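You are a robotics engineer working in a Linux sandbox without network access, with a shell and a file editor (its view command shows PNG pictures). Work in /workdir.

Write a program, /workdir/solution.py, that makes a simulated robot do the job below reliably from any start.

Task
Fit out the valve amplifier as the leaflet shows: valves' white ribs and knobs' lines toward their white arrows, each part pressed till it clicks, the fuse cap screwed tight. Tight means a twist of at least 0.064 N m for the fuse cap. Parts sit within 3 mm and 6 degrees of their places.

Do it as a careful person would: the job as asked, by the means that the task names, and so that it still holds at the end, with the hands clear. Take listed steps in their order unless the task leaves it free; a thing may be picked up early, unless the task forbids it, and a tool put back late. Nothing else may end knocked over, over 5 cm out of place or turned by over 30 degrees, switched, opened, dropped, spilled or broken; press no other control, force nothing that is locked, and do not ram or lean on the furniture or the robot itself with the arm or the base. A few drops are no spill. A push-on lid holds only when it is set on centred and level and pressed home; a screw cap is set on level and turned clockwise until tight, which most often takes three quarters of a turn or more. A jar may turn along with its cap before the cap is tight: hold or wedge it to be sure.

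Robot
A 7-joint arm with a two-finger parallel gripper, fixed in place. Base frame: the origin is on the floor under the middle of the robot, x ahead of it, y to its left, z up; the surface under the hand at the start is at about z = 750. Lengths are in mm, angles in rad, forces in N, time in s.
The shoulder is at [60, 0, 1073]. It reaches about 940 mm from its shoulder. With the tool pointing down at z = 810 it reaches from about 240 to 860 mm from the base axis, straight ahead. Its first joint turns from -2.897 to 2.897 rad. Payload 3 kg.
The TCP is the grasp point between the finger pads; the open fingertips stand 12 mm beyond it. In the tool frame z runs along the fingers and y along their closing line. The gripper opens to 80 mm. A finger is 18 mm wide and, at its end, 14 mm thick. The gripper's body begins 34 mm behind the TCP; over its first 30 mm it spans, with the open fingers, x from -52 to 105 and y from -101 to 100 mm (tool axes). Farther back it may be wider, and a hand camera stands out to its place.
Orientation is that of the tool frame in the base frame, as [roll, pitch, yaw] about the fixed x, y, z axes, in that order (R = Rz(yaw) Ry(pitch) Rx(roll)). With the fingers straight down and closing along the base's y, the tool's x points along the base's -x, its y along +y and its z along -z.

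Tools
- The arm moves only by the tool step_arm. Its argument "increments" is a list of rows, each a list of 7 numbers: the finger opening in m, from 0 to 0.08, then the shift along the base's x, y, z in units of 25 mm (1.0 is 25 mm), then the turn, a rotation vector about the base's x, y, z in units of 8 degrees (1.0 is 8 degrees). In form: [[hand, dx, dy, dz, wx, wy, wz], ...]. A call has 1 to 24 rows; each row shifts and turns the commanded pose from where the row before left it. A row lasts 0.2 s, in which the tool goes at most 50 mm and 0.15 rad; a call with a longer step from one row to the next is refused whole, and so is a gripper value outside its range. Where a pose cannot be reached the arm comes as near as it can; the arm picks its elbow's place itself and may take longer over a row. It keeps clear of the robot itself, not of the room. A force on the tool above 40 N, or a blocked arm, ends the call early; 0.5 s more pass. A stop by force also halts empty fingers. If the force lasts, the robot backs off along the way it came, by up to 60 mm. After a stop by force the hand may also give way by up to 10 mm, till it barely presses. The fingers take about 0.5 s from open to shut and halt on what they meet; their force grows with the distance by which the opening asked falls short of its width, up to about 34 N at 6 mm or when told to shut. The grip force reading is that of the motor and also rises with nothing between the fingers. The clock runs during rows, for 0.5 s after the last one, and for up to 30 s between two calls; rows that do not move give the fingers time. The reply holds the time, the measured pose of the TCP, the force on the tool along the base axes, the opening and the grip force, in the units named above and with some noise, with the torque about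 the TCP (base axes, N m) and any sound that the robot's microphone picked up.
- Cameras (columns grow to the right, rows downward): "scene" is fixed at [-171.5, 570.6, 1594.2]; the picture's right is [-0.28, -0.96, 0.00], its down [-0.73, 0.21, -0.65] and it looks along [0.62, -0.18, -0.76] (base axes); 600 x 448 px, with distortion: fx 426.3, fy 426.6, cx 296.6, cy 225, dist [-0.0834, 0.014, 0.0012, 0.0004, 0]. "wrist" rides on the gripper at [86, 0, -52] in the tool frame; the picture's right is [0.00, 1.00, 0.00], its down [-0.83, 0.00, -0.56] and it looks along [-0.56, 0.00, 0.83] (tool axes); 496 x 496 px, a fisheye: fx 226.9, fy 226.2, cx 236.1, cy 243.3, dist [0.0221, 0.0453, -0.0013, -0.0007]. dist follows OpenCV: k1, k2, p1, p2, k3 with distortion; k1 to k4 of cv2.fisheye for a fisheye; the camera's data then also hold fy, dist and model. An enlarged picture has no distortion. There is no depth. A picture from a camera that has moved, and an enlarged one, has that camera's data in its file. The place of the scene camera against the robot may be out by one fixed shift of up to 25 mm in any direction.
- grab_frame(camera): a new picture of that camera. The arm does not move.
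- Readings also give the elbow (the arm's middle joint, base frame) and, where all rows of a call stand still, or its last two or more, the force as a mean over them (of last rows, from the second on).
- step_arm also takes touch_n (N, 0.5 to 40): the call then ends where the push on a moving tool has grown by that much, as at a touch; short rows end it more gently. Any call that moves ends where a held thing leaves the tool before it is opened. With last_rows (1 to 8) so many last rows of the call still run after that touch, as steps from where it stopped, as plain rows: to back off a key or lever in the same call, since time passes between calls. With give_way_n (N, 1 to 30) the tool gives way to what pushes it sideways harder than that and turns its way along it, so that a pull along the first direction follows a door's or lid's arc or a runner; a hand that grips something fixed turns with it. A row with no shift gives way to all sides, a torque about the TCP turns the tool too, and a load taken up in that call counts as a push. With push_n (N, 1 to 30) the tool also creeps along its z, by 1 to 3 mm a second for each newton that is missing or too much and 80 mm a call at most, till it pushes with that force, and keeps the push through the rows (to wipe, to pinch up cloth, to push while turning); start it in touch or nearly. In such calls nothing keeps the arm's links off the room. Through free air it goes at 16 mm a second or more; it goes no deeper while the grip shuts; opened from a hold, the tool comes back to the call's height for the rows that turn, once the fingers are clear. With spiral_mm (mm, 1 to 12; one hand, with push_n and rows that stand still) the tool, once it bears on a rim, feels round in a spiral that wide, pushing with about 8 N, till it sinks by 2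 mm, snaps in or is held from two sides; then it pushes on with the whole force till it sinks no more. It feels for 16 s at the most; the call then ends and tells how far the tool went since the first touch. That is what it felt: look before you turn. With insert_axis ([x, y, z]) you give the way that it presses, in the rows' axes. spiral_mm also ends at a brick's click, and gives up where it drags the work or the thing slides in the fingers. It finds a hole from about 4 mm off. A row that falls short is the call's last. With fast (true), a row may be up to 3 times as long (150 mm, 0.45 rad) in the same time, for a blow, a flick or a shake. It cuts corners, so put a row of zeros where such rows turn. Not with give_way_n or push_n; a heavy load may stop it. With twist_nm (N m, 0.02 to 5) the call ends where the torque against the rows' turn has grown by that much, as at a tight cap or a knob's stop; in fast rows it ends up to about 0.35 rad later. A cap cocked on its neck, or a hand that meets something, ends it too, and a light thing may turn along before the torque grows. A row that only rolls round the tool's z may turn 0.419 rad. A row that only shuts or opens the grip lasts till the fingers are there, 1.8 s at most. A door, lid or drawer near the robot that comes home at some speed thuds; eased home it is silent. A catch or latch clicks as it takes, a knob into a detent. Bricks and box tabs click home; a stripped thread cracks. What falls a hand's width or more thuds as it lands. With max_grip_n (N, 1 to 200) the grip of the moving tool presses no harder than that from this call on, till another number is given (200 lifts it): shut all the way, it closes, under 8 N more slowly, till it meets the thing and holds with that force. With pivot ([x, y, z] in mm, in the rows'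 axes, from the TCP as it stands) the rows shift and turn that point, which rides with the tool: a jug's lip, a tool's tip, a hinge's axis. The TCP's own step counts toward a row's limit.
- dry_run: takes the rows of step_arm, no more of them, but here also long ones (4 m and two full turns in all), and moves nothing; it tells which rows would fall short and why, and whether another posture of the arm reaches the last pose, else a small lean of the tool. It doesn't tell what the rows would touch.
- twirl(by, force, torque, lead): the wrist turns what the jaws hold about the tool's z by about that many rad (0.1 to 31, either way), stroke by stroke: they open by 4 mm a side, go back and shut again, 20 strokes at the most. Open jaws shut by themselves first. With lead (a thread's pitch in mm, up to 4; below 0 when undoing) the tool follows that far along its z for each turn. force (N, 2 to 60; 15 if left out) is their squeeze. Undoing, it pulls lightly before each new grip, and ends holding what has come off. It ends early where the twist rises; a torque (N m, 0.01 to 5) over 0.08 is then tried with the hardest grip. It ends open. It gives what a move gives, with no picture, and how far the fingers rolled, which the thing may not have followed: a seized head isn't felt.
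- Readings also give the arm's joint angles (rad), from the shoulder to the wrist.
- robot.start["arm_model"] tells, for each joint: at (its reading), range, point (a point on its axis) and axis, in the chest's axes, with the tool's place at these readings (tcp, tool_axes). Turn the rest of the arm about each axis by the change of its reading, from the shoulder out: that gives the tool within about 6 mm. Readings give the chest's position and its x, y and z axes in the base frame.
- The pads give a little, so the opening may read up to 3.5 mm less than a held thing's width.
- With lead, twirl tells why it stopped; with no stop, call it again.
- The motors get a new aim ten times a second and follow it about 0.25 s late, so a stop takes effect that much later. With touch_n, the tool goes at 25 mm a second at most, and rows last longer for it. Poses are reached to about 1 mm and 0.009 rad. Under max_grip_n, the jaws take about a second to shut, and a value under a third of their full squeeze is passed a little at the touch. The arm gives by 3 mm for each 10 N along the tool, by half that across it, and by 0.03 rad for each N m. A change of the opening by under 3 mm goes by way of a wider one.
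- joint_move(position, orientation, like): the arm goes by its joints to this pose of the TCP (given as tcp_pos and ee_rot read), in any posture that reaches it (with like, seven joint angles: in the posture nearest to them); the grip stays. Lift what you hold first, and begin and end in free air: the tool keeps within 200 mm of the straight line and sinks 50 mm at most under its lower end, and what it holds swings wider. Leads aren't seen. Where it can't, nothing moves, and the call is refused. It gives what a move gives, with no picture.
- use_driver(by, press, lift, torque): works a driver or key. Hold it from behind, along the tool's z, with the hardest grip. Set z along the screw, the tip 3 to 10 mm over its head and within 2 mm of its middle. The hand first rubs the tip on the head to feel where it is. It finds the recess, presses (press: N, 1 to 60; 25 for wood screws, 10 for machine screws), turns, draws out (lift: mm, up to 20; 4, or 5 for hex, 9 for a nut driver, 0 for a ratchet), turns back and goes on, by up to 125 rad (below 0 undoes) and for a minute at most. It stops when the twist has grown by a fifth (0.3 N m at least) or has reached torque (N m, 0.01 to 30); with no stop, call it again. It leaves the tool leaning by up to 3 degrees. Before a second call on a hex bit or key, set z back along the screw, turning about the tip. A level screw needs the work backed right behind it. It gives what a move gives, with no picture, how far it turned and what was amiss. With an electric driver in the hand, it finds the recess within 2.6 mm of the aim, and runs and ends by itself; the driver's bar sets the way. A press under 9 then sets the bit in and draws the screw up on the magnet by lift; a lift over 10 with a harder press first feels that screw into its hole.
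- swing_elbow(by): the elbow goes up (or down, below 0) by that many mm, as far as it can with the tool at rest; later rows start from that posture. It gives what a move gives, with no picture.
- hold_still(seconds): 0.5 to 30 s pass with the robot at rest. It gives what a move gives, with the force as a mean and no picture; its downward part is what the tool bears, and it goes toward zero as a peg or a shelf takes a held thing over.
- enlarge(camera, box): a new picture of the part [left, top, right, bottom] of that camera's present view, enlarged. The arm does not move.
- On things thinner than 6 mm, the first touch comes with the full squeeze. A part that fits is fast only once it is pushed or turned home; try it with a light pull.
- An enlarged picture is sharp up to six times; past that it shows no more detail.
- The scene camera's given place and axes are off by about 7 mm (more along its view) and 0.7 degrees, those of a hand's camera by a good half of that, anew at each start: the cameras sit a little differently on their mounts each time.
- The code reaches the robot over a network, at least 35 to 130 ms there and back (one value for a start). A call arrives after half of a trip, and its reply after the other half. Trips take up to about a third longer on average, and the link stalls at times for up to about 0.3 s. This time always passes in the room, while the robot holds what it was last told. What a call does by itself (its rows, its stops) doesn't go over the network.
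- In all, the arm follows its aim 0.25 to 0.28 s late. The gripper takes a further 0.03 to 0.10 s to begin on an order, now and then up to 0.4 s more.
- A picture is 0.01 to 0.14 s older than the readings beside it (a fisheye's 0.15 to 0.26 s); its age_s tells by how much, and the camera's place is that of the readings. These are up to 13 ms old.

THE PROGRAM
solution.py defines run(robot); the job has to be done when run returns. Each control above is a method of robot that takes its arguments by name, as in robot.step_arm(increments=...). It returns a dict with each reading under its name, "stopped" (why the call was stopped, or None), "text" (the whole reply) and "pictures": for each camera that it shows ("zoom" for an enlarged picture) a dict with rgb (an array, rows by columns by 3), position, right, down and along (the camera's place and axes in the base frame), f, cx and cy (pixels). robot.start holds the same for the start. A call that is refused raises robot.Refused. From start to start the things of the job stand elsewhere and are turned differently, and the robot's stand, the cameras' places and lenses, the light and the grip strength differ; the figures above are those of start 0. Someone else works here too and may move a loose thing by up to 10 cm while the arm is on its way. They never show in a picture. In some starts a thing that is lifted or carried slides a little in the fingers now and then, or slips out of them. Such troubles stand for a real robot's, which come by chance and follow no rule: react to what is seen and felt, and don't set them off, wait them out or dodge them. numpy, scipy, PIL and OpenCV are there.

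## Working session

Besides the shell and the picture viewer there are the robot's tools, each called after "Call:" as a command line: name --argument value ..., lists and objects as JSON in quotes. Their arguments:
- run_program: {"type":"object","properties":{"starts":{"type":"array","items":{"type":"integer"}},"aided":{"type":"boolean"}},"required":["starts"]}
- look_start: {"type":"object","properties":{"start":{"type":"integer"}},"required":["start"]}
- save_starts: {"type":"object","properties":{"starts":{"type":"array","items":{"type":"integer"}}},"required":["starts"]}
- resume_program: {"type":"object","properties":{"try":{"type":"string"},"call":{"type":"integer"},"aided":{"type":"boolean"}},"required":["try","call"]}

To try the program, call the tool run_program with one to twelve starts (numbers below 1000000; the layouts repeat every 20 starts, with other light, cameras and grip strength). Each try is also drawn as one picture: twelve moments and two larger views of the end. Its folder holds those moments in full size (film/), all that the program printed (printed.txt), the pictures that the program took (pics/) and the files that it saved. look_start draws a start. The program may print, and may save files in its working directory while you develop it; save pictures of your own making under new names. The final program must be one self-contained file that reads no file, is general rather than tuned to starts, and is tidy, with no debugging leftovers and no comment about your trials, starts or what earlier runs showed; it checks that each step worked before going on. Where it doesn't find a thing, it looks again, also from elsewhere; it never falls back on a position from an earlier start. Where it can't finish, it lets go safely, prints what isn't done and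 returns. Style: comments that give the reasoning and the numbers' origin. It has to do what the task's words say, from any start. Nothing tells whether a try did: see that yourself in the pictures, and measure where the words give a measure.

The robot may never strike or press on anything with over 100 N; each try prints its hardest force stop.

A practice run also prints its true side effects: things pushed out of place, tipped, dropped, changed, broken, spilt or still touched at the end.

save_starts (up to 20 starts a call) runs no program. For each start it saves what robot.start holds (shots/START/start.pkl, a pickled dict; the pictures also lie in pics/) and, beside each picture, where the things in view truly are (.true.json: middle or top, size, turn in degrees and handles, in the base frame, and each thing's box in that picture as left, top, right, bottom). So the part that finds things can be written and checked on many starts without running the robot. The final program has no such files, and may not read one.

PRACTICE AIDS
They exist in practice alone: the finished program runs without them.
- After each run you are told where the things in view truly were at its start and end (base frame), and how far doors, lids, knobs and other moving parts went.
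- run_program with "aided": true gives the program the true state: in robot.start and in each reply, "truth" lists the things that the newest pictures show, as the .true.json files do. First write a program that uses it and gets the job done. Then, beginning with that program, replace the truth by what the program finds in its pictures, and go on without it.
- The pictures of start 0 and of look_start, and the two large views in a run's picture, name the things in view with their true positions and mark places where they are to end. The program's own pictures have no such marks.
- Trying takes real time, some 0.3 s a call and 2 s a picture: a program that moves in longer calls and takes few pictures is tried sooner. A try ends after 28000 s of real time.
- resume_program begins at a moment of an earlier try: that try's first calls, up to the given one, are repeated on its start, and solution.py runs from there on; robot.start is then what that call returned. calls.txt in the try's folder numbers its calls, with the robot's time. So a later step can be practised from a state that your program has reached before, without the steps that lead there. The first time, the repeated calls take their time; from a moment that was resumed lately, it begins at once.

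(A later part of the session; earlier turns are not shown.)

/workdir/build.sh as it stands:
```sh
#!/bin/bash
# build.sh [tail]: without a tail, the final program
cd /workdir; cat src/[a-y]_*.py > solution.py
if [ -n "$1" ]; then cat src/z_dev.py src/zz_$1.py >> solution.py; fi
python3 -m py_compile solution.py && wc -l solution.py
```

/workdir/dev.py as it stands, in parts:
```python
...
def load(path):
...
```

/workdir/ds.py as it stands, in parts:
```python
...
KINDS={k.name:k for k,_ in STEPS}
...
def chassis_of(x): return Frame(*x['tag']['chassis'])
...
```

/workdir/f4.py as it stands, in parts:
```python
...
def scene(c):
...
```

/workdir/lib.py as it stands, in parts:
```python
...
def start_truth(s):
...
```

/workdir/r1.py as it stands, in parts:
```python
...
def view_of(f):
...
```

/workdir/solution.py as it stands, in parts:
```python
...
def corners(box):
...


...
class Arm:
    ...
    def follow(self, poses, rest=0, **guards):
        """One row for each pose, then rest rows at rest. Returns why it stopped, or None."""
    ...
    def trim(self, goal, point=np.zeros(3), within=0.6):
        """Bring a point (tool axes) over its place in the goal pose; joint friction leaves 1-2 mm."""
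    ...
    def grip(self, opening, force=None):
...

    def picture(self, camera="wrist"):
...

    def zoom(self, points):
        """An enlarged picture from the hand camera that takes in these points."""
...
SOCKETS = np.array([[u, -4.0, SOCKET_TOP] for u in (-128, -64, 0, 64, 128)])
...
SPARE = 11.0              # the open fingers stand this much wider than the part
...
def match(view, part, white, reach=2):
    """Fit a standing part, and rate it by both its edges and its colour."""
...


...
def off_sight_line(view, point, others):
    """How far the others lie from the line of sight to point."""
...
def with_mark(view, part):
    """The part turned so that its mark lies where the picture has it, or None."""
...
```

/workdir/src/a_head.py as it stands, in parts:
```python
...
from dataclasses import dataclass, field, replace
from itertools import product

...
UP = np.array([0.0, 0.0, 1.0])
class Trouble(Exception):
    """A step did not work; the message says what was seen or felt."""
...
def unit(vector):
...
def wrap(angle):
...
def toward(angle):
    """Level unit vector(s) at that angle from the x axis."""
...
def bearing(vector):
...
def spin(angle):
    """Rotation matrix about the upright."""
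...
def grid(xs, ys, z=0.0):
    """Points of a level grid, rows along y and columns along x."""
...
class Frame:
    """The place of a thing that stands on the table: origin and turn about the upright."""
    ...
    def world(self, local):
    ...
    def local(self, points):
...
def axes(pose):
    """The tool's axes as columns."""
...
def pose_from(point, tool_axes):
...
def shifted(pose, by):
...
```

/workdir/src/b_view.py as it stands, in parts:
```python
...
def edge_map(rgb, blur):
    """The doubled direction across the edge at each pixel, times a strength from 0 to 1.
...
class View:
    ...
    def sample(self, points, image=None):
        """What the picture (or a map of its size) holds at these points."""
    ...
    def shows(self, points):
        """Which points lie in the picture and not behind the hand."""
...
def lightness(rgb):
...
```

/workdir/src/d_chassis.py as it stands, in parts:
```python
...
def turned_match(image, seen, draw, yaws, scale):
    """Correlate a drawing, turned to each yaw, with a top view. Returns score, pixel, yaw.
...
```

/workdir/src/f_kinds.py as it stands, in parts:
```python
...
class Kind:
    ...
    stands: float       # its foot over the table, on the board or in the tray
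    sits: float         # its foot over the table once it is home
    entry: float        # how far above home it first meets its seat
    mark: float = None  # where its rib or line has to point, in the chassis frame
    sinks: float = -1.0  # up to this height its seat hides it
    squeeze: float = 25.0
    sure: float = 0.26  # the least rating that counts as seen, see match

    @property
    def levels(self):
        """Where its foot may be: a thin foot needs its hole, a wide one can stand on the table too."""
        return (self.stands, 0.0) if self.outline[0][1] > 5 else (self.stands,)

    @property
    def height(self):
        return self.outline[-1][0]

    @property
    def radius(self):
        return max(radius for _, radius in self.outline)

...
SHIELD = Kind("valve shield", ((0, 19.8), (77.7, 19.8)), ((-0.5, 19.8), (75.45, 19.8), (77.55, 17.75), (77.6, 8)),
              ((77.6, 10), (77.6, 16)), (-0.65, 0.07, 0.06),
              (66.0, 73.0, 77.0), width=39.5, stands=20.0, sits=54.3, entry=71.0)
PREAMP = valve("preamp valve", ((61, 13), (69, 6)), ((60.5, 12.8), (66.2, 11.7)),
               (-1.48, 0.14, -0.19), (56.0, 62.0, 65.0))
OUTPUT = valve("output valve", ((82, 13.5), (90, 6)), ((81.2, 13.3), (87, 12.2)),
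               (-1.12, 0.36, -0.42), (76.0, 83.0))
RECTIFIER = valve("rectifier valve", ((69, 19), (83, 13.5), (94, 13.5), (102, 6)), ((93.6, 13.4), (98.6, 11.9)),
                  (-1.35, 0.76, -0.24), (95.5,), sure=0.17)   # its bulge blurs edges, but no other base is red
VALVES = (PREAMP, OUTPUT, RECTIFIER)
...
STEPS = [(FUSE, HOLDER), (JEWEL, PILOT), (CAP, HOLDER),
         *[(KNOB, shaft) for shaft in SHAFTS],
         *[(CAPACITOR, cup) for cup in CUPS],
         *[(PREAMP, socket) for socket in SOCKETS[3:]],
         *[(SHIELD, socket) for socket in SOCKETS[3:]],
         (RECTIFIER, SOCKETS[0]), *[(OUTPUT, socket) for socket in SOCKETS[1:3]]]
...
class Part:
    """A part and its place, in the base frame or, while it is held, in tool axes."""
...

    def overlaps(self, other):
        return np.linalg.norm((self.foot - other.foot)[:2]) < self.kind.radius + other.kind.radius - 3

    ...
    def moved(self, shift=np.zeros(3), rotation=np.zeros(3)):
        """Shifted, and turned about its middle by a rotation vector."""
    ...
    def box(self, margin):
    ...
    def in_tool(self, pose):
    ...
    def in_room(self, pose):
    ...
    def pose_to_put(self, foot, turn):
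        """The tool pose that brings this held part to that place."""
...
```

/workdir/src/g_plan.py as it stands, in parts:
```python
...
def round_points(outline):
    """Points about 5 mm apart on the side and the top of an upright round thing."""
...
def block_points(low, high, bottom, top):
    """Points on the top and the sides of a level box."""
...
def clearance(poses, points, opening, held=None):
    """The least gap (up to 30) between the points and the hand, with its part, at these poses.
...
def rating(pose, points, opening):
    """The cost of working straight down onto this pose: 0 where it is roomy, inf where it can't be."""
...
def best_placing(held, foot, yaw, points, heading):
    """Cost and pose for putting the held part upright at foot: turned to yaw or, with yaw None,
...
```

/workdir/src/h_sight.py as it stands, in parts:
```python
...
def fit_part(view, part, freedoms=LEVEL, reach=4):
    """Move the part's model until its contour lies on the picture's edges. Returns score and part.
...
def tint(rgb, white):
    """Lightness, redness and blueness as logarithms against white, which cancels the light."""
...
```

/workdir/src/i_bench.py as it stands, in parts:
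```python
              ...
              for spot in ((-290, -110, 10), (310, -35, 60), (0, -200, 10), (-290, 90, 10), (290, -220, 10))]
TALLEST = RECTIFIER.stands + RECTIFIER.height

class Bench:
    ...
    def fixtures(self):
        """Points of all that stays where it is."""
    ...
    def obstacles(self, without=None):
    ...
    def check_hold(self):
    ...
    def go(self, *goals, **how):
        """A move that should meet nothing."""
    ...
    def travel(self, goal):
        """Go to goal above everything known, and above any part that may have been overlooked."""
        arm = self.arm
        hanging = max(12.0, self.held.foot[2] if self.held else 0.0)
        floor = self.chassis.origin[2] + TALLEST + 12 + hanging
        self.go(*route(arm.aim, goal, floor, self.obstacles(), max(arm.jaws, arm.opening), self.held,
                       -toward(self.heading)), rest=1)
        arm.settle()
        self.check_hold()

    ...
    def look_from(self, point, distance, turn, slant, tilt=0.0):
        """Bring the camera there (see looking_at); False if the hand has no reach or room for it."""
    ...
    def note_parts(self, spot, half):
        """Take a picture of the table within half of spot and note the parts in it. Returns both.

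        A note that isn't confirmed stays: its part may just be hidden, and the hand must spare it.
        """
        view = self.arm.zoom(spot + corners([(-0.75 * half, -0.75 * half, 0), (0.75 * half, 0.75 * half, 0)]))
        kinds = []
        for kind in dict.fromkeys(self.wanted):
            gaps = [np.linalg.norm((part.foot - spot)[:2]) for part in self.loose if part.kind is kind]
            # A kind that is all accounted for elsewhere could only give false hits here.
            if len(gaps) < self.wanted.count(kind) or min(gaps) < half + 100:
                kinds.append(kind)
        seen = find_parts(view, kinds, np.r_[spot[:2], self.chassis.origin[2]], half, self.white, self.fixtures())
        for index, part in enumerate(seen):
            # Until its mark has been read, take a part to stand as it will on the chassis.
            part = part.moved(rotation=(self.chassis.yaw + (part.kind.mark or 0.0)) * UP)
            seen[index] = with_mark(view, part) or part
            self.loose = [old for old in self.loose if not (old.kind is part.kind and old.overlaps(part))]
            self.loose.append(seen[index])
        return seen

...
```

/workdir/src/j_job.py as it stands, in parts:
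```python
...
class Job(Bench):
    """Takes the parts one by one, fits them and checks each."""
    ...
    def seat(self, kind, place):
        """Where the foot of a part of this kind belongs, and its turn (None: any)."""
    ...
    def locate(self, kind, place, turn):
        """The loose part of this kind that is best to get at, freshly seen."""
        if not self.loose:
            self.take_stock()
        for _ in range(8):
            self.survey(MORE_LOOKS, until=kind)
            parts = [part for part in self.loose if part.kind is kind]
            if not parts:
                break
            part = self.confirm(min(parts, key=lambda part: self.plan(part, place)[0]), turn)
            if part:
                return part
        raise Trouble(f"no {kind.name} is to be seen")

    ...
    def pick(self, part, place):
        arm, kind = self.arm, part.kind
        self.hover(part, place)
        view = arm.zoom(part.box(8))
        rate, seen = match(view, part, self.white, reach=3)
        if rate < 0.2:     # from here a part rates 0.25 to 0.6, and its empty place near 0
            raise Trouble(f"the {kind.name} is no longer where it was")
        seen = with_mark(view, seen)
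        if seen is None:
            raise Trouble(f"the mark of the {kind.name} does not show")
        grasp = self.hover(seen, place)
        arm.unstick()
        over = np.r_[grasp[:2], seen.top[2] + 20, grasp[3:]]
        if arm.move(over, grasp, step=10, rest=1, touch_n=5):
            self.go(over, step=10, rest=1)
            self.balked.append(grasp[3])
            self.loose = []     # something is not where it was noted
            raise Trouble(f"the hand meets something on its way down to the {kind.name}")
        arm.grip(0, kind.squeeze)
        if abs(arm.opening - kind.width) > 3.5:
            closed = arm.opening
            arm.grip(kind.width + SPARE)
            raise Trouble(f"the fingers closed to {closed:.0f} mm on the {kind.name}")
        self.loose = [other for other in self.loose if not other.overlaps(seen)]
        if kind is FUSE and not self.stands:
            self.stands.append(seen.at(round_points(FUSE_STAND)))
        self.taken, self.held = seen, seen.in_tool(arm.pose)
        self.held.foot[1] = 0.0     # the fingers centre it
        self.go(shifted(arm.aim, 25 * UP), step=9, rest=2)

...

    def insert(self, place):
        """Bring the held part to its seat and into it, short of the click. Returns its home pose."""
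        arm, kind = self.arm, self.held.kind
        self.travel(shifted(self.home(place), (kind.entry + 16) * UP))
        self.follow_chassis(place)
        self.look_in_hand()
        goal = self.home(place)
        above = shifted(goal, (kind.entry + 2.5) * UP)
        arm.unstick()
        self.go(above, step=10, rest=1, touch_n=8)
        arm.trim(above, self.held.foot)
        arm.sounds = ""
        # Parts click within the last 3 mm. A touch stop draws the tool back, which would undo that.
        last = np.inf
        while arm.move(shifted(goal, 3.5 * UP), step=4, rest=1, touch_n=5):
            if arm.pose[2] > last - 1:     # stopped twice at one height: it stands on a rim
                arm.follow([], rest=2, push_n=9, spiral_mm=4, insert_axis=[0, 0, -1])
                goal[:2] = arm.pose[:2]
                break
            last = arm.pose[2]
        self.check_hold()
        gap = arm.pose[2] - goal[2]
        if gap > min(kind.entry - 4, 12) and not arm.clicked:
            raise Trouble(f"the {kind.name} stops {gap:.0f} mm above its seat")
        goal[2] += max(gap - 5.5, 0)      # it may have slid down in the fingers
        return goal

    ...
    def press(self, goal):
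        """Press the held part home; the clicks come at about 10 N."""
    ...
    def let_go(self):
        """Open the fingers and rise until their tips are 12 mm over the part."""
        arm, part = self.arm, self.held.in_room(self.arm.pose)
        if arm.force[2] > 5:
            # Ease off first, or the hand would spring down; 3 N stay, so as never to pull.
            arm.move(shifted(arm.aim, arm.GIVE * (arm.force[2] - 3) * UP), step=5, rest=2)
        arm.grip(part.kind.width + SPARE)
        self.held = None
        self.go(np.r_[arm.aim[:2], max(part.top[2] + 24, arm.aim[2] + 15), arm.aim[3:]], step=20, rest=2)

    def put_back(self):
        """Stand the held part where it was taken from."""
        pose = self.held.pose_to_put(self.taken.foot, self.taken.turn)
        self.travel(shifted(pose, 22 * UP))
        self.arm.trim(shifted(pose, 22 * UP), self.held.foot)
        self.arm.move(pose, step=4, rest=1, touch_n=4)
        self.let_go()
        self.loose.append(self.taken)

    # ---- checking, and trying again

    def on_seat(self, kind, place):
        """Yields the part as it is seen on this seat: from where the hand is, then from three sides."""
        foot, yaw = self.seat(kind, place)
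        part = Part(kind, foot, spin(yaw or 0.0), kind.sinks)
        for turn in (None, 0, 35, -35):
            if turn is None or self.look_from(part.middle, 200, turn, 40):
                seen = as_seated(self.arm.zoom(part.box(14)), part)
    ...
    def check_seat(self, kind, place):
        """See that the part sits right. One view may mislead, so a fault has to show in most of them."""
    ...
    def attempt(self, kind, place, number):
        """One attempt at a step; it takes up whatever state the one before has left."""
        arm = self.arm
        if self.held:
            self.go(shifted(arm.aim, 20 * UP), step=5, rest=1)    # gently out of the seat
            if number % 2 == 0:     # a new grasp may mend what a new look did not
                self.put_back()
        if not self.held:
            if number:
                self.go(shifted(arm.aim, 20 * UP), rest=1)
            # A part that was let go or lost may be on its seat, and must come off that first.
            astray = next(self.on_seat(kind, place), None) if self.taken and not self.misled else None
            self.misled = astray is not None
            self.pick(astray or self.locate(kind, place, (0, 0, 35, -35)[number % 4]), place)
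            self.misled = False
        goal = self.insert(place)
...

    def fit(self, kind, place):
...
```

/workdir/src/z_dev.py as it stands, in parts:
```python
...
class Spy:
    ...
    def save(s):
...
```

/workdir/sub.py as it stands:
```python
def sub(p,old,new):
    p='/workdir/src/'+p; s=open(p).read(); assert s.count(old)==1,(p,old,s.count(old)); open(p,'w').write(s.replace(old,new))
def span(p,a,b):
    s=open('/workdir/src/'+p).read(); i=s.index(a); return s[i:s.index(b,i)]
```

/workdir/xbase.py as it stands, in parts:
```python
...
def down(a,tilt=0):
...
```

View /workdir/pics/f12.png

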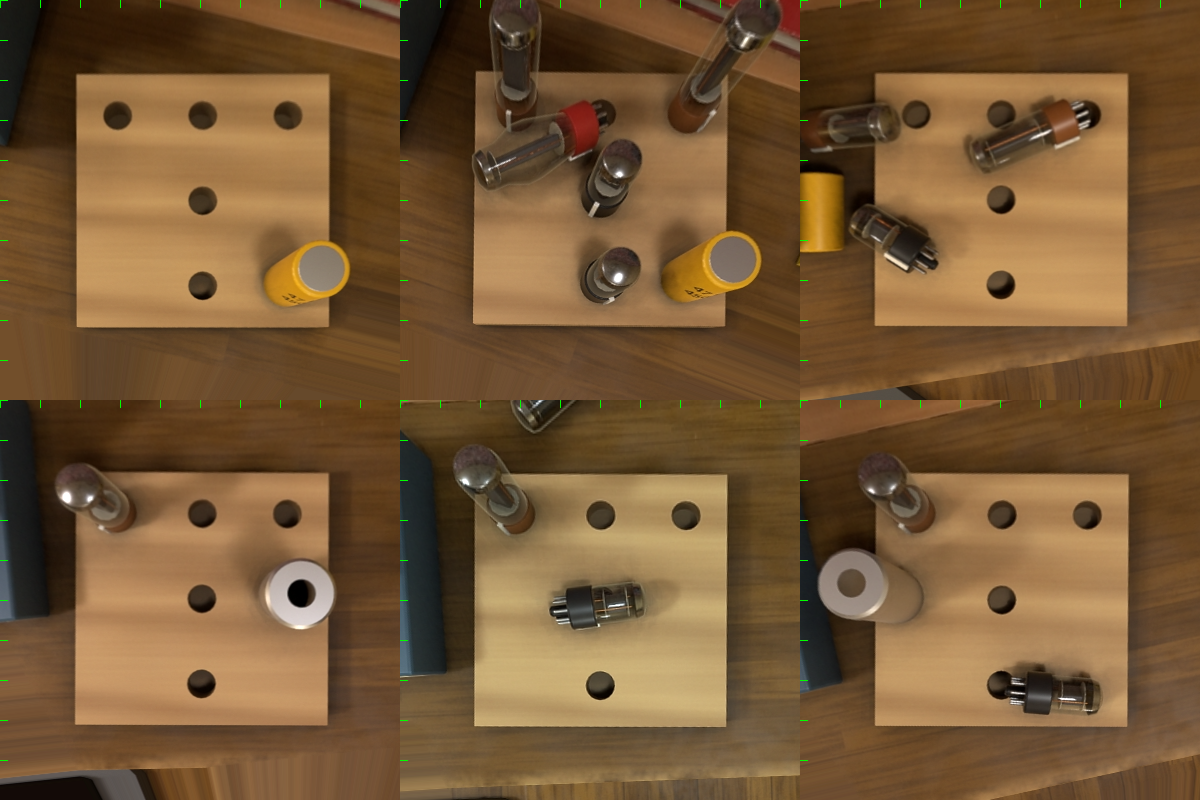

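```bash
cd /workdir; cat > src/h_tumbled.py <<'E'


# ---------------------------------------------------------------- a valve that has fallen over

# The valves' tray, measured in pictures: a square board with five holes. Its frame lies on the
# table under its middle.
TRAY_HALF, TRAY_TOP = 95.0, 20.0
TRAY_HOLES = np.array([(0, -64), (0, 0), (-64, 64), (0, 64), (64, 64)])

BASE = 23.0    # the middle of a valve's base
# Lit from above instead of by the table, the bases have these tints, and the anode is grey.
LYING_TINTS = {PREAMP: (-1.2, 0.0, 0.06), OUTPUT: (-0.95, 0.36, -0.31), RECTIFIER: (-1.4, 0.95, -0.08)}
ANODE_TINT = (-1.05, 0.05, 0.0)


def draw_tray(points):
    board = np.abs(points[..., :2]).max(-1)
    holes = np.linalg.norm(points[..., None, :2] - TRAY_HOLES, axis=-1).min(-1)
    return (board < TRAY_HALF) & (holes > 10.5), (np.abs(board - TRAY_HALF) < 6) | (holes < 18)


def find_tray(view, spot, yaw):
    """Score and frame of the tray near a spot on the table, turned up to 30 degrees from yaw."""
    span = np.arange(-200.0, 200, 1.5)
    points = spot + grid(span, span, TRAY_TOP)
    score, pixel, yaw = turned_match(view.sample(points, lightness(view.rgb)), view.shows(points), draw_tray,
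                                     yaw + np.arange(-30, 31, 1.5), 1.5)
    return score, Frame(points[pixel] - TRAY_TOP * UP, yaw)


def lying(kind, base, angle, slope=0.0):
    """A valve with its base at that point and its top toward angle; its frame's x points down."""
    turn = Rotation.from_euler("ZY", [angle, 90 - slope], degrees=True).as_matrix()
    return Part(kind, base - BASE * turn[:, 2], turn)


def lying_valves(view, kind, spot, half, white):
    """Level valves that may lie within half of spot and about as high, the likeliest first.

    The picture is turned to every direction and searched for the colours of base and anode,
    the four side lines and the stripes of the pins. A valve rates 0.5 to 0.9, and so does
    some clutter.
    """
    span, found = np.arange(-half - 30.0, half + 30.0), []
    glass = [(h, np.interp(h, *np.transpose(kind.outline))) for h in np.arange(42, kind.height - 14, 12)]
    colour = np.array(LYING_TINTS[kind])

    def at(image, height, side=0.0):
        """For each place of the base, what the image holds at that point of the valve."""
        return np.roll(image, (-round(side), round(BASE - height)), (0, 1))

    for angle in range(0, 360, 8):
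        points = Frame(spot, angle).world(grid(span, span))
        top = view.sample(points)
        tints, lengthwise = tint(cv2.medianBlur(top, 5), white), -edge_map(top, 1.0)[..., 0]
        base = cv2.blur(tints, (9, 15)) - colour
        anode = at(cv2.blur(tints, (int(kind.height) - 60, 7)), kind.height / 2 + 13) - ANODE_TINT
        miss = np.maximum(np.abs(base) / ([0.6, 0.1, 0.1] + colour[1] * np.array([0, 0.15, 0.1])),
                          np.abs(anode) / [0.6, 0.12, 0.12]).max(-1)
        lines = ndimage.maximum_filter1d(cv2.blur(lengthwise, (15, 1)), 5, axis=0)
        sides = np.mean([np.mean([at(lines, height, sign * radius) for height, radius in stretch], 0)
                         for stretch in ([(BASE, 15)], glass) for sign in (-1, 1)], 0)
        rate = sides + 0.5 * at(cv2.blur(lengthwise, (9, 19)), 8) - 0.2 * miss ** 2
        peaks = (rate == ndimage.maximum_filter(rate, 15)) & (rate > 0.45) & (np.hypot(span, span[:, None]) < half)
        found += [(value, lying(kind, point, angle)) for value, point in zip(rate[peaks], points[peaks])]
    parts = []
    for _, part in sorted(found, key=lambda item: -item[0]):
        apart = all(np.linalg.norm(part.middle - other.middle) > 25 for other in parts)
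        if apart and view.shows(np.array([part.foot, part.top])).all():
            parts.append(part)
    return parts


def fit_lying(above, aside, guess):
    """Score and place of a fallen valve; the view from above gives all but its height and slope."""
    kind, base = guess.kind, guess.at(BASE * UP)
    shape = replace(kind, rims=(*kind.rims[:2], *kind.outline[5:-2], *kind.rims[2:]))    # with the glass's bulge
    sight = unit(base - above.centre)
    side, none = unit(np.cross(sight, guess.turn[:, 2])), np.zeros(3)
    across = np.block([[side, none], [np.cross(side, sight), none], [none, 1.5 * sight]])
    beyond = np.block([[sight, none], [none, side]])
    fits = []
    for slope in range(-30, 31, 10):     # it may lean on the tray or the chassis
        part = lying(shape, base, bearing(guess.turn[:, 2]), slope)
        for view, freedoms, reach in ((above, across, 3), (aside, beyond[:1], 45), (above, across, 2), (aside, beyond, 4)):
            _, part = fit_part(view, part, freedoms, reach)
        fits.append((np.mean([fit_part(view, part, across, 0)[0] for view in (above, aside)]), part))
    score, part = max(fits, key=lambda fit: fit[0])
    axis = part.turn[:, 2]
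    return score, lying(kind, part.at(BASE * UP), bearing(axis), np.degrees(np.arcsin(axis[2])))


# The angle between a valve's axis and the fingers, as the tilt that the hand would have with
# the valve upright. A lying valve and a standing one both leave room for 45 degrees; a grasp
# nearly square to it needs the least room, but can only lay it down elsewhere.
SLANTED, SQUARE = (45, 40, 50), (90, -90, 75, -75, 105, -105, 60, -60, 120, -120)
WIDE = 43.0    # the opening that goes round a base and its rib


def best_side_grasp(part, tilts, points, onward):
    """Cost, valve, grasp and last pose of the best way to move a lying valve.

    onward(held) gives the cost and the pose of putting it down so held.
    """
    heights = part.kind.grips if tilts is SLANTED else (45.0, BASE, *part.kind.grips)
    # With the TCP 5 over the axis the fingers' corners stay 3 off the ground at any tilt.
    options = [(0.3 * abs(twist) + 2.0 * rank + (over - 5), twist, tilt, height, over)
               for twist in range(-30, 31, 10) for rank, tilt in enumerate(tilts) for height in heights for over in (5, 8)]
    own = round_points(part.kind.outline)
    best = (np.inf, None, None, None)
    for cost, twist, tilt, height, over in sorted(options):
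        if cost >= best[0]:
            break
        valve = part.moved(rotation=twist * part.turn[:, 2])
        grasp = pose_from(valve.at([-over, 0, height]), valve.turn @ axes([0, 0, 0, 180 * (tilt < 0), tilt, 0]))
        cost += rating(grasp, np.vstack([points, part.at(own[np.abs(own[:, 2] - height) > 25])]), WIDE)
        if cost < best[0]:
            more, last = onward(valve.in_tool(grasp))
            best = min(best, (cost + more, valve, grasp, last), key=lambda b: b[0])
    return best


def plan_standing_up(part, tray, points, heading):
    """Valve, grasp and last pose of a move that stands it in a free hole, or else lays it on the
    tray where the next move can do that."""
    kind = part.kind
    holes = [tray.world([*hole, kind.stands]) for hole in TRAY_HOLES]
    holes = [hole for hole in holes if np.linalg.norm(points - hole - 30 * UP, axis=1).min() > kind.radius + 6]
    # The table may bear flat things that nobody looked for, so away from the valve it counts as 20 higher.
    table = np.r_[part.middle[:2], tray.origin[2]] + grid(*[np.arange(-160, 161, 7.0)] * 2).reshape(-1, 3)
    table[np.linalg.norm((table - part.middle)[:, :2], axis=1) > kind.height / 2 + 20, 2] += 20
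    others = points
    points = np.vstack([points, table, tray.world(block_points([-TRAY_HALF] * 2, [TRAY_HALF] * 2, 0, TRAY_TOP))])

    def cheapest(options):
        return min(options, key=lambda option: option[0], default=(np.inf, None))

    def to_hole(held):
        return cheapest(best_placing(held, hole, None, points, heading) for hole in holes)

    cost, *move = best_side_grasp(part, SLANTED, points, to_hole)
    if cost < 30:
        return move
    beds = []
    for u, v, angle in sorted(product((0, -32, 32, -60, 60), (0, -32, 32, -60, 60), range(0, 360, 20)),
                              key=lambda bed: np.hypot(*bed[:2])):
        middle = tray.world([u, v, TRAY_TOP + kind.radius - 1])
        bed = lying(kind, middle - (kind.height / 2 - BASE) * toward(angle), angle)
        grasp = pose_from(bed.at([-5, 0, kind.grips[-1]]), bed.turn @ axes([0, 0, 0, 0, SLANTED[0], 0]))
        on_tray = np.abs(tray.local(bed.at([[0, 0, BASE], [0, 0, 0.7 * kind.height]]))[:, :2]).max() < TRAY_HALF - 15
        if len(beds) < 12 and on_tray and rating(grasp, points, WIDE) == 0 and clearance([grasp], others, WIDE, bed.in_tool(grasp)) > 12:
            beds.append(bed)

    def to_bed(held):
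        poses = [held.pose_to_put(bed.foot, bed.turn) for bed in beds]
        return cheapest((rating(pose, points, WIDE) + rank, pose) for rank, pose in enumerate(poses))

    other, *detour = best_side_grasp(part, SQUARE, points, to_bed)
    if min(cost, other) == np.inf or not holes:
        raise Trouble(f"the {kind.name} lies where the hand has no room to take it")
    return move if cost < other + 20 else detour
E
cat > f13.py <<'E'
from f4 import *
for x in [x for x in X if x['what']=='search' and np.allclose(chassis_of(x).local(x['tag']['spot'])[:2],(310,-35))]+[x for x in X if x['what']=='search'][1:7]:
    ch=chassis_of(x); T=start_truth(int(x['run'][-3:])%20)
    pre=[np.array([*t['centre'][:2],750.]) for t in T if t['name']=='preamp valve']; mid=max(pre,key=lambda p:ch.local(p)[1])
    tray=Frame(mid,[t for t in T if t['name']=='capacitor'][0]['yaw']); t0=time.time()
    s,f=find_tray(view_of(x),np.r_[x['tag']['spot'][:2],750],ch.yaw)
    print(x['run'],round(s,2),(f.origin-tray.origin).round(1),round(f.yaw-tray.yaw,1),'%.1fs'%(time.time()-t0))
for c in cases:
    k=KINDS[c['kind']]
    if k not in VALVES or abs(c['turn'][2,2])>.9: continue
    part=Part(k,c['foot'],c['turn']); pts,ch,tray=scene(c); pts=pts[:-len(block_points((-96,-96),(96,96),0,20))]; t0=time.time()
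    try:
        v,g,l=plan_standing_up(part,tray,pts,ch.yaw+90); e=v.in_tool(g).in_room(l)
        print(c['run'][-3:],k.name[:6],g.round(),'h',((g[:3]-v.foot)@v.turn).round(),'->',l.round(),'UP' if e.turn[2,2]>.9 else 'bed %d'%wrap(bearing(e.turn[:,2])-bearing(e.middle)),tray.local(e.middle).round(),'%.1fs'%(time.time()-t0))
    except Trouble as t: print(c['run'][-3:],t,'%.1fs'%(time.time()-t0))
E
timeout 550 python3 f13.py
```

```text
034_start400 0.83 [ 1.3 -0.7  0. ] -0.3 2.5s
034_start401 0.52 [0.3 0.1 0. ] -0.9 2.7s
034_start403 0.69 [ 1.2 -0.6  0. ] -0.7 2.8s
034_start405 0.73 [1.9 0.1 0. ] -0.3 2.7s
034_start406 0.69 [0.1 0.3 0. ] -0.4 2.7s
034_start408 0.66 [ 0.7 -0.9  0. ] -0.4 2.9s
034_start411 0.69 [-0.1 -0.5  0. ] 0.5 2.7s
034_start412 0.56 [0.4 1.5 0. ] -0.5 2.8s
034_start417 0.8 [0.1 1.3 0. ] -0.4 2.4s
034_start419 0.81 [-0.8  0.3  0. ] 0.4 2.8s
034_start400 0.62 [ 1.4 -1.7  0. ] -0.3 2.7s
034_start400 0.33 [-164.7  309.2    0. ] -13.8 2.9s
034_start400 0.22 [ 16.6 111.8   0. ] 11.7 2.7s
034_start400 0.23 [-194.2  258.7    0. ] -18.3 2.7s
034_start400 0.37 [-199.8  345.9    0. ] -13.8 2.6s
034_start401 0.52 [0.3 0.1 0. ] -0.9 2.6s
400 rectif [561. 459. 844. 127.  -5. -20.] h [-8.  0. 23.] -> [710. 138. 796. -80.  -0.   0.] bed -88 [-32. -32.  38.] 2.0s
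400 the output valve lies where the hand has no room to take it 6.9s
401 rectif [713. 154. 797. 172. -39. -13.] h [-5.  0. 96.] -> [753.  49. 852.  44.  45.   0.] UP [  0. -64.  57.] 0.0s
403 the output valve lies where the hand has no room to take it 6.0s
403 output [815. 108. 790. 152.  -1.   0.] h [-5.  0. 23.] -> [685. 121. 789. 180.  -0.   0.] bed 169 [-60. -60.  34.] 1.6s
403 the preamp valve lies where the hand has no room to take it 6.6s
406 rectif [416. 433. 841. 119. -30. -23.] h [-5. -0. 95.] -> [694.  76. 852.  47.  45.   0.] UP [  0. -64.  57.] 0.0s
406 output [848. 259. 770. 176. -16.   0.] h [-5.  0. 45.] -> [ 741.   38.  789. -100.  -15.    0.] bed -102 [ 60. -60.  34.] 1.9s
406 the preamp valve lies where the hand has no room to take it 5.1s
408 the preamp valve lies where the hand has no room to take it 5.5s
411 the output valve lies where the hand has no room to take it 1.5s
411 the preamp valve lies where the hand has no room to take it 7.4s
412 rectif [758. 189. 796. -39. -21.  20.] h [-5.  0. 45.] -> [718. 109. 793.  80.  -0.  -0.] bed -108 [ -0. -32.  38.] 2.3s
412 output [693. 271. 825. 129.  18.  18.] h [-8.  0. 83.] -> [752.   6. 792. -80. -15.   0.] bed -83 [ 60. -60.  34.] 4.5s
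412 the preamp valve lies where the hand has no room to take it 7.1s
417 rectif [652. 173. 780.  42.  10. -10.] h [-8. -0. 95.] -> [730. 124. 796.   0.  15.   0.] bed 170 [-0.  0. 38.] 2.1s
417 the output valve lies where the hand has no room to take it 5.6s
417 the preamp valve lies where the hand has no room to take it 6.6s
419 the rectifier valve lies where the hand has no room to take it 1.7s
419 output [694. 516. 770. 208. -14.   0.] h [-5. -0. 23.] -> [784.  83. 789. 100. -15.   0.] bed -84 [ 60. -60.  34.] 0.9s
419 the preamp valve lies where the hand has no room to take it 4.1s
```

```bash
cd /workdir; python3 - <<'E'
from sub import *
sub('h_tumbled.py',span('h_tumbled.py','def plan_standing_up','    other, *detour'),'''def beds_on(tray, kind, standing, points):
    """Places on the tray, the nearest to its middle first, where a valve can lie for a slanted grasp."""
    offsets = (0, -32, 32, -60, 60)
    for u, v in sorted(product(offsets, offsets), key=np.linalg.norm):
        for angle in range(0, 360, 20):
            middle = tray.world([u, v, TRAY_TOP + kind.radius - 1])
            bed = lying(kind, middle - (kind.height / 2 - BASE) * toward(angle), angle)
            borne = tray.local(bed.at([[0, 0, BASE], [0, 0, 0.7 * kind.height]]))
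            grasp = side_grasp(bed, SLANTED[0], kind.grips[-1], 5)
            if (np.abs(borne[:, :2]).max() < TRAY_HALF - 15 and rating(grasp, points, WIDE) == 0
                    and clearance([grasp], standing, WIDE, bed.in_tool(grasp)) > 12):
                yield bed


def plan_standing_up(part, tray, standing, heading):
    """Valve, grasp and last pose of a move that stands it in a free hole, or else lays it where
    the next move can do that. None if there is no room; standing holds the points of all else."""
    kind = part.kind
    holes = [tray.world([*hole, kind.stands]) for hole in TRAY_HOLES]
    holes = [hole for hole in holes if np.linalg.norm(standing - hole - 30 * UP, axis=1).min() > kind.radius + 6]
    # The table may bear flat things that nobody looked for, so away from the valve it counts as 20 higher.
    table = np.r_[part.middle[:2], tray.origin[2]] + grid(*[np.arange(-160, 161, 7.0)] * 2).reshape(-1, 3)
    table[np.linalg.norm((table - part.middle)[:, :2], axis=1) > kind.height / 2 + 20, 2] += 20
    points = np.vstack([standing, table, tray.world(block_points([-TRAY_HALF] * 2, [TRAY_HALF] * 2, 0, TRAY_TOP))])

    def cheapest(options):
        return min(options, key=lambda option: option[0], default=(np.inf, None))

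    def to_hole(held):
        return cheapest(best_placing(held, hole, None, points, heading) for hole in holes)

    def to_bed(held):
        poses = [held.pose_to_put(bed.foot, bed.turn) for bed in beds]
        return cheapest((rating(pose, points, WIDE) + rank, pose) for rank, pose in enumerate(poses))

    beds = list(islice(beds_on(tray, kind, standing, points), 12))
    cost, *move = best_side_grasp(part, SLANTED, points, to_hole)
''')
sub('h_tumbled.py',span('h_tumbled.py','    if min(cost, other)','    return move if'),'''    if min(cost, other) == np.inf:
        return None
''')
sub('h_tumbled.py','''    return move if cost < other + 20 else detour''','''    return move if cost < other + 30 else detour    # a detour is worth as much as a tight fit''')
sub('h_tumbled.py','''def best_side_grasp(''','''def side_grasp(valve, tilt, height, over):
    """The pose with the TCP that far over the lying valve's axis; the camera is toward its foot for a tilt above 0."""
    return pose_from(valve.at([-over, 0, height]), valve.turn @ axes([0, 0, 0, 180 * (tilt < 0), tilt, 0]))


def best_side_grasp(''')
sub('h_tumbled.py','''pose_from(valve.at([-over, 0, height]), valve.turn @ axes([0, 0, 0, 180 * (tilt < 0), tilt, 0]))
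        cost''','''side_grasp(valve, tilt, height, over)
        cost''')
sub('a_head.py','import product','import islice, product')

# Part
sub('f_kinds.py','''    def overlaps(self''','''    @property
    def upright(self):
        return self.turn[2, 2] > 0.9

    def overlaps(self''')

# Bench
sub('i_bench.py','''hanging = max(12.0, self.held.foot[2] if self.held else 0.0)''','''hanging = max(12.0, np.linalg.norm(self.held.foot) if self.held else 0.0)''')
sub('i_bench.py','''TALLEST =''','''# Where a dropped valve may lie, and its height there: beside the chassis, in front, on the deck, behind.
FALL_SPOTS = [(310, -35, 28), (110, -150, 18), (60, -10, 72), (300, 130, 18), (400, -130, 18),
              (60, 160, 18), (-120, -150, 18), (-100, -10, 72), (-290, -110, 20)]
TALLEST =''')
sub('i_bench.py','''            # Until its mark has been read, take a part to stand as it will on the chassis.
            part = part.moved(rotation=(self.chassis.yaw + (part.kind.mark or 0.0)) * UP)
            seen[index] = with_mark(view, part) or part
            self.loose = [old for old in self.loose if not (old.kind is part.kind and old.overlaps(part))]
            self.loose.append(seen[index])
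''','''            before = [old for old in self.loose if old.kind is part.kind and old.overlaps(part)]
            # Until its mark has been read, take a part to stand as it will on the chassis.
            part.turn = before[0].turn if before else spin(self.chassis.yaw + (part.kind.mark or 0.0))
            seen[index] = with_mark(view, part) or part
            self.loose = [old for old in self.loose if old not in before] + [seen[index]]
''')
open('src/i_bench.py','a').write('''
    def find_mark(self, part):
        """The standing part with its mark read, from all round if need be."""
        for turn in (0, 120, -120, 60, -60, 150):
            if self.look_from(part.middle, 200, turn, 30):
                view = self.arm.zoom(part.box(10))
                rate, seen = match(view, part, self.white, reach=3)
                marked = with_mark(view, seen) if rate > 0.15 else None
                if marked:
                    return replace(part, turn=marked.turn)
        raise Trouble(f"the mark of the {part.kind.name} does not show")

    # ---- finding a valve that has fallen over

    def look_down(self, spot, distance, half):
        """A picture of all within half of spot, from as nearly above as the arm reaches, or None."""
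        if any(self.look_from(spot, distance, turn, slant) for slant in (8, 25) for turn in (0, -40, 40)):
            return self.arm.zoom(spot + corners([(-0.75 * half, -0.75 * half, 0), (0.75 * half, 0.75 * half, 0)]))
        return None

    def see_tray(self):
        for u, v, _ in FALL_SPOTS:
            spot = self.chassis.world([u, v, 0])
            view = self.look_down(spot, 320, 170)
            score, tray = find_tray(view, spot, self.chassis.yaw) if view else (0.0, None)
            if score > 0.45:    # it scores 0.5 to 0.8, other things less than 0.4
                return tray
        raise Trouble("the valves' tray is not to be seen")

    def measure_lying(self, guess):
        """The valve that lies about there, measured from above and from its side, or None."""
        above = self.look_down(guess.middle, 220, 80)
        again = lying_valves(above, guess.kind, guess.middle, 70, self.white) if above else []
        if not again:
            return None
        middle, square = again[0].middle, bearing(again[0].turn[:, 2]) + 90 - self.heading
        turns = [turn for off in (0, 35, -35) for turn in sorted(wrap(square + off + np.array([0, 180])), key=abs)]
        looks = (turn for turn in turns if self.look_from(middle, 230, turn, 30, 12))
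        for _ in islice(looks, 3):    # something may stand in the line of sight
            score, part = fit_lying(above, self.arm.zoom(middle + corners([[-50] * 3, [50] * 3])), again[0])
            if score > 0.27:    # a valve scores 0.3 to 0.45, clutter up to 0.22
                return part
        return None

    def find_lying(self, kind):
        # The transformers and the leaflet's drawings look much like valves.
        tall = self.fixtures()
        tall = tall[tall[:, 2] > self.chassis.origin[2] + 100]
        for spot in self.chassis.world(FALL_SPOTS):
            view = self.look_down(spot, 300, 150)
            guesses = lying_valves(view, kind, spot, 150, self.white) if view else []
            for guess in [guess for guess in guesses if off_sight_line(view, guess.middle, tall).min() > 10][:2]:
                part = self.measure_lying(guess)
                if part:
                    return part
        raise Trouble(f"no {kind.name} is to be seen")
''')

# Job
sub('j_job.py','''            if not parts:
                break
''','''            if not parts and kind in VALVES:
                return self.stand_up(kind)
            if not parts:
                break
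''')
sub('j_job.py','''        seen = with_mark(view, seen)
        if seen is None:
            raise Trouble(f"the mark of the {kind.name} does not show")
''','''        seen = with_mark(view, seen) or self.find_mark(seen)
''')
sub('j_job.py',span('j_job.py','''        last = np.inf''','''        gap = arm.pose[2]'''),'''        self.lower(shifted(goal, 3.5 * UP))
''')
sub('j_job.py','''    def insert(self, place):''','''    def lower(self, goal):
        """Lower the held part to goal, and feel for the opening if it stands on a rim."""
        arm, last = self.arm, np.inf
        while arm.move(goal, step=4, rest=1, touch_n=5):
            if arm.pose[2] > last - 1:     # stopped twice at one height
                arm.follow([], rest=2, push_n=9, spiral_mm=4, insert_axis=[0, 0, -1])
                break
            last = arm.pose[2]
        self.check_hold()

    def insert(self, place):''')
sub('j_job.py','''        arm.grip(part.kind.width + SPARE)
        self.held = None''','''        arm.grip(max(part.kind.width, arm.opening) + SPARE)
        self.held = None''')
sub('j_job.py',span('j_job.py','''    def put_back(self):''','''    # ---- checking'''),'''    def set_down(self, pose):
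        """Put the held part down with the tool at this pose, and note it if it stands."""
        arm, part = self.arm, self.held.in_room(pose)
        self.travel(shifted(pose, 22 * UP))
        arm.trim(shifted(pose, 22 * UP), self.held.foot)
        if part.upright and part.kind in VALVES:
            self.lower(shifted(pose, 4 * UP))
            if arm.pose[2] > pose[2] + 9:     # its pins are 14 long
                raise Trouble(f"the {part.kind.name} does not go into its hole")
        arm.move(np.r_[arm.aim[:2], pose[2:]], step=4, rest=1, touch_n=4)
        self.let_go()
        if part.upright:
            self.loose.append(part)

    def put_back(self):
        self.set_down(self.held.pose_to_put(self.taken.foot, self.taken.turn))

    # ---- standing up a valve that has slipped out and fallen over

    def take_across(self, valve, grasp):
        arm, over = self.arm, shifted(grasp, -35 * valve.turn[:, 0])
        arm.jaws = WIDE
        self.travel(over)
        arm.trim(over, within=1.0)
        if arm.move(grasp, step=6, rest=1, touch_n=4):
            self.go(over, step=10, rest=1)
            raise Trouble(f"the hand meets something on its way down to the lying {valve.kind.name}")
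        arm.grip(0, valve.kind.squeeze)
        if not 22 < arm.opening < 34:     # glass, or base and rib
            arm.grip(WIDE)
            self.go(over, step=10, rest=1)
            raise Trouble(f"the fingers miss the lying {valve.kind.name}")
        self.taken, self.held = valve, valve.in_tool(arm.pose)
        self.held.foot[1] = 0.0
        self.go(over, step=9, rest=2)

    def make_room(self, valve):
        """Stand the nearest shield on the table in front of the chassis."""
        gaps = {part: np.linalg.norm((part.foot - valve.middle)[:2]) for part in self.loose if part.kind is SHIELD}
        spots = [spot for spot in self.chassis.world([[u, -130, 0] for u in (-20, -90, 50)])
                 if all(np.linalg.norm((spot - other.middle)[:2]) > 60 for other in self.loose)
                 and np.linalg.norm((spot - valve.middle)[:2]) > 140]
        if not spots or min(gaps.values(), default=np.inf) > 140:    # the hand is 200 wide
            raise Trouble(f"the {valve.kind.name} lies where the hand has no room to take it")
        self.pick(min(gaps, key=gaps.get), SOCKETS[3])
        _, pose = best_placing(self.held, spots[0], None, self.obstacles(), self.heading)
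        self.put_back() if pose is None else self.set_down(pose)

    def stand_up(self, kind):
        """Find a lying valve of this kind and stand it in the tray. Returns it as it stands."""
        tray, valve = self.see_tray(), self.find_lying(kind)
        for _ in range(5):     # up to two shields, a detour and the standing up, and one to spare
            move = plan_standing_up(valve, tray, self.obstacles(), self.heading)
            if move is None:
                self.make_room(valve)
                continue
            valve, grasp, pose = move
            self.take_across(valve, grasp)
            # Make up for where the fingers really closed.
            goal = valve.in_tool(grasp).in_room(pose)
            self.set_down(self.held.pose_to_put(goal.foot, goal.turn))
            if goal.upright:
                self.loose[-1] = self.find_mark(goal)
                return self.loose[-1]
            valve = self.measure_lying(goal) or self.find_lying(kind)
        raise Trouble(f"the {kind.name} could not be stood up")

''')
sub('j_job.py','''            if number % 2 == 0:     # a new grasp may mend what a new look did not
''','''            # A new grasp may mend what a new look did not; a part taken for a rescue can't be fitted here.
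            if number % 2 == 0 or self.held.kind is not kind or not self.taken.upright:
''')
E
cat > src/zz_rescue.py <<'E'
import traceback
CASES = CASES_HERE
def run(robot):
    spy = Spy(robot)
    try:
        r = robot.step_arm(increments=[[0.037,0,0,0,0,0,0]]*2); p = robot.grab_frame(camera='wrist')
        spy.start = dict(r, pictures=p['pictures']); truth = spy.truth = p['truth']
        job = Job(spy); arm = job.arm
        c = [t for t in truth if t['name'] == 'amplifier chassis'][0]
        tag = min(CASES, key=lambda k: np.linalg.norm(np.array(k['chassis'][0][:2]) - c['centre'][:2]))
        job.chassis = Frame(np.array(tag['chassis'][0]), tag['chassis'][1]); job.leaflet = Frame(np.array(tag['leaflet'][0]), tag['leaflet'][1])
        job.white = np.array(tag['white']); arm.mount = np.array(tag['mount'])
        spy.tag = dict(what='rescue', mount=arm.mount, chassis=(job.chassis.origin, job.chassis.yaw), white=job.white)
        K = {k.name: k for k, _ in STEPS}; 
        def place(t): return job.chassis.local(t['centre'])
        seated = [t for t in truth if t['name'] in K and t['tilt'] < 8 and abs(place(t)[0]) < 160 and abs(place(t)[1]) < 85 and place(t)[2] > 55]
        job.fitted = [Part(k, np.r_[p[:2], k.sits], spin(k.mark or 0.0)) for k, p in STEPS if k.height < 40 or any(t['name'] == k.name and np.linalg.norm(place(t)[:2] - p[:2]) < 6 for t in seated)]
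        todo = [(k, p) for k, p in STEPS if not any(f.kind is k and np.allclose(f.foot[:2], p[:2]) for f in job.fitted)]
        Job.wanted = property(lambda s: [k for k, _ in todo])
        job.loose = [Part(K[t['name']], np.array([*t['centre'][:2], t['foot_top_z'][0]]), spin(t['yaw'] + (K[t['name']].mark or 0))) for t in truth if t['name'] in K and K[t['name']].height > 40 and t['tilt'] < 8 and t not in seated and t['centre'][2] > 700]
        print('loose', [p.kind.name for p in job.loose])
        def state(kind):
            arm.picture(); return [(job.chassis.local(t['centre']).round().tolist(), t['tilt'], round(wrap(t['yaw'] - job.chassis.yaw))) for t in spy.truth if t['name'] == kind.name]
        for name in tag['do']:
            kind = K[name]; seat = next(p for k, p in todo if k is kind)
            print('--', name, state(kind)); t0 = arm.reading['t']
            try:
                part = job.stand_up(kind)
                print('stood', job.chassis.local(part.foot).round(), round(wrap(bearing(part.turn[:, 0]) - job.chassis.yaw + 90)), state(kind), round(arm.reading['t'] - t0))
                job.pick(part, seat); job.press(job.insert(seat)); job.let_go(); job.check_seat(kind, seat)
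                job.fitted.append(Part(kind, np.r_[seat[:2], kind.sits], spin(kind.mark))); todo = [(k, p) for k, p in todo if not (k is kind and p is seat)]
                print('fitted', state(kind))
            except Trouble as e:
                print('!!', e, state(kind), round(arm.reading['t'] - t0))
                if job.held: job.put_back()
    except Exception: print(traceback.format_exc())
    finally: spy.save()
E
cat > mkres.py <<'E'
import sys, pickle, subprocess, numpy as np
X=pickle.load(open('/workdir/idx5.pkl','rb'))
run=sys.argv[1]; N={'p':'preamp valve','o':'output valve','r':'rectifier valve'}
t=next(x['tag'] for x in X if x['run'].endswith(run))
c=dict(chassis=(t['chassis'][0].tolist(),float(t['chassis'][1])),leaflet=(t['leaflet'][0].tolist(),float(t['leaflet'][1])),white=t['white'].tolist(),mount=t['mount'].tolist(),do=[N[k] for k in sys.argv[2]])
subprocess.run(['/workdir/build.sh','rescue'])
s=open('/workdir/solution.py').read().replace('CASES_HERE',repr([c])); open('/workdir/solution.py','w').write(s)
print(open(f'/workdir/runs/034_start{run}/calls.txt').read().splitlines()[-2:])
E
python3 mkres.py 406 por; for r in 400 401 403 408 411 412 417 419; do echo $r $(tail -1 runs/034_start$r/calls.txt); done
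```

```text
1941 solution.py
['213 297.4 s step_arm', '214 297.5 s enlarge']
400 214 292.6 s enlarge
401 166 250.3 s enlarge
403 243 350.9 s enlarge
408 218 295.5 s enlarge
411 207 289.0 s enlarge
412 285 396.5 s enlarge
417 243 332.6 s enlarge
419 230 319.1 s enlarge
```

Call:
resume_program --try "034_start406" --call 213 --aided true

```text
start 406: the program ran to its end; ended at 359 s after 43 calls; force stops 0; side effects: amp can0 on the floor; picture: runs/037_start406/film.png
truly, at the start (base frame, mm): amplifier chassis middle [561.0, 346.0, 805.0], turned -43.0 degrees; fuse middle [304.0, 432.0, 772.0], turned -45.0 degrees; rectifier valve middle [791.0, 166.0, 807.0], turned -22.0 degrees; output valve middle [747.0, 213.0, 801.0], turned -67.0 degrees; output valve middle [834.0, 119.0, 801.0], turned -12.0 degrees; preamp valve middle [744.0, 123.0, 790.0], turned -77.0 degrees; preamp valve middle [697.0, 79.0, 790.0], turned -32.0 degrees; valve shield middle [701.0, 170.0, 809.0], turned -47.0 degrees; capacitor middle [654.0, 126.0, 798.0], turned -47.0 degrees; valve shield middle [788.0, 76.0, 809.0], turned -47.0 degrees; capacitor middle [741.0, 33.0, 798.0], turned -47.0 degrees; pointer knob middle [249.0, 556.0, 766.0], turned -15.0 degrees; pointer knob middle [281.0, 525.0, 766.0], turned -70.0 degrees; pointer knob middle [312.0, 494.0, 766.0], turned -35.0 degrees; pointer knob middle [343.0, 464.0, 766.0], turned -90.0 degrees; lamp jewel middle [222.0, 513.0, 766.0], turned -45.0 degrees
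truly, at the end (base frame, mm): amplifier chassis middle [561.0, 346.0, 805.0], turned -43.0 degrees; rectifier valve middle [447.0, 404.0, 827.0], turned -128.0 degrees; output valve middle [747.0, 213.0, 801.0], turned -67.0 degrees; output valve middle [848.0, 259.0, 765.0], turned -92.0 degrees; preamp valve middle [739.0, 119.0, 784.0], turned 54.0 degrees; valve shield middle [652.0, 255.0, 843.0], turned -99.0 degrees; capacitor middle [866.0, -70.0, 17.0], turned -73.0 degrees; valve shield middle [605.0, 299.0, 843.0], turned -46.0 degrees; capacitor middle [573.0, 408.0, 832.0], turned -87.0 degrees; pointer knob middle [249.0, 556.0, 766.0], turned -15.0 degrees; pointer knob middle [281.0, 525.0, 766.0], turned -70.0 degrees; pointer knob middle [312.0, 494.0, 766.0], turned -35.0 degrees; pointer knob middle [343.0, 464.0, 766.0], turned -90.0 degrees; lamp jewel middle [222.0, 513.0, 766.0], turned -45.0 degrees; fuse cap middle [262.0, 473.0, 767.0], turned -45.0 degrees; valve stand middle [744.0, 123.0, 760.0], turned -47.0 degrees
loose ['output valve']
-- preamp valve [([285.0, -45.0, 34.0], 92, 97)]
!! the preamp valve lies where the hand has no room to take it [([285.0, -45.0, 34.0], 92, 97)] 18
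-- output valve [([226.0, 30.0, 51.0], 0, -24), ([269.0, 132.0, 15.0], 91, -49)]
!! a move was out of reach [([226.0, 30.0, 51.0], 0, -24), ([269.0, 132.0, 15.0], 91, -49)] 42
-- rectifier valve [([-123.0, -35.0, 77.0], 78, -85)]
!! a move was out of reach [([-123.0, -35.0, 77.0], 78, -85)] 1
```

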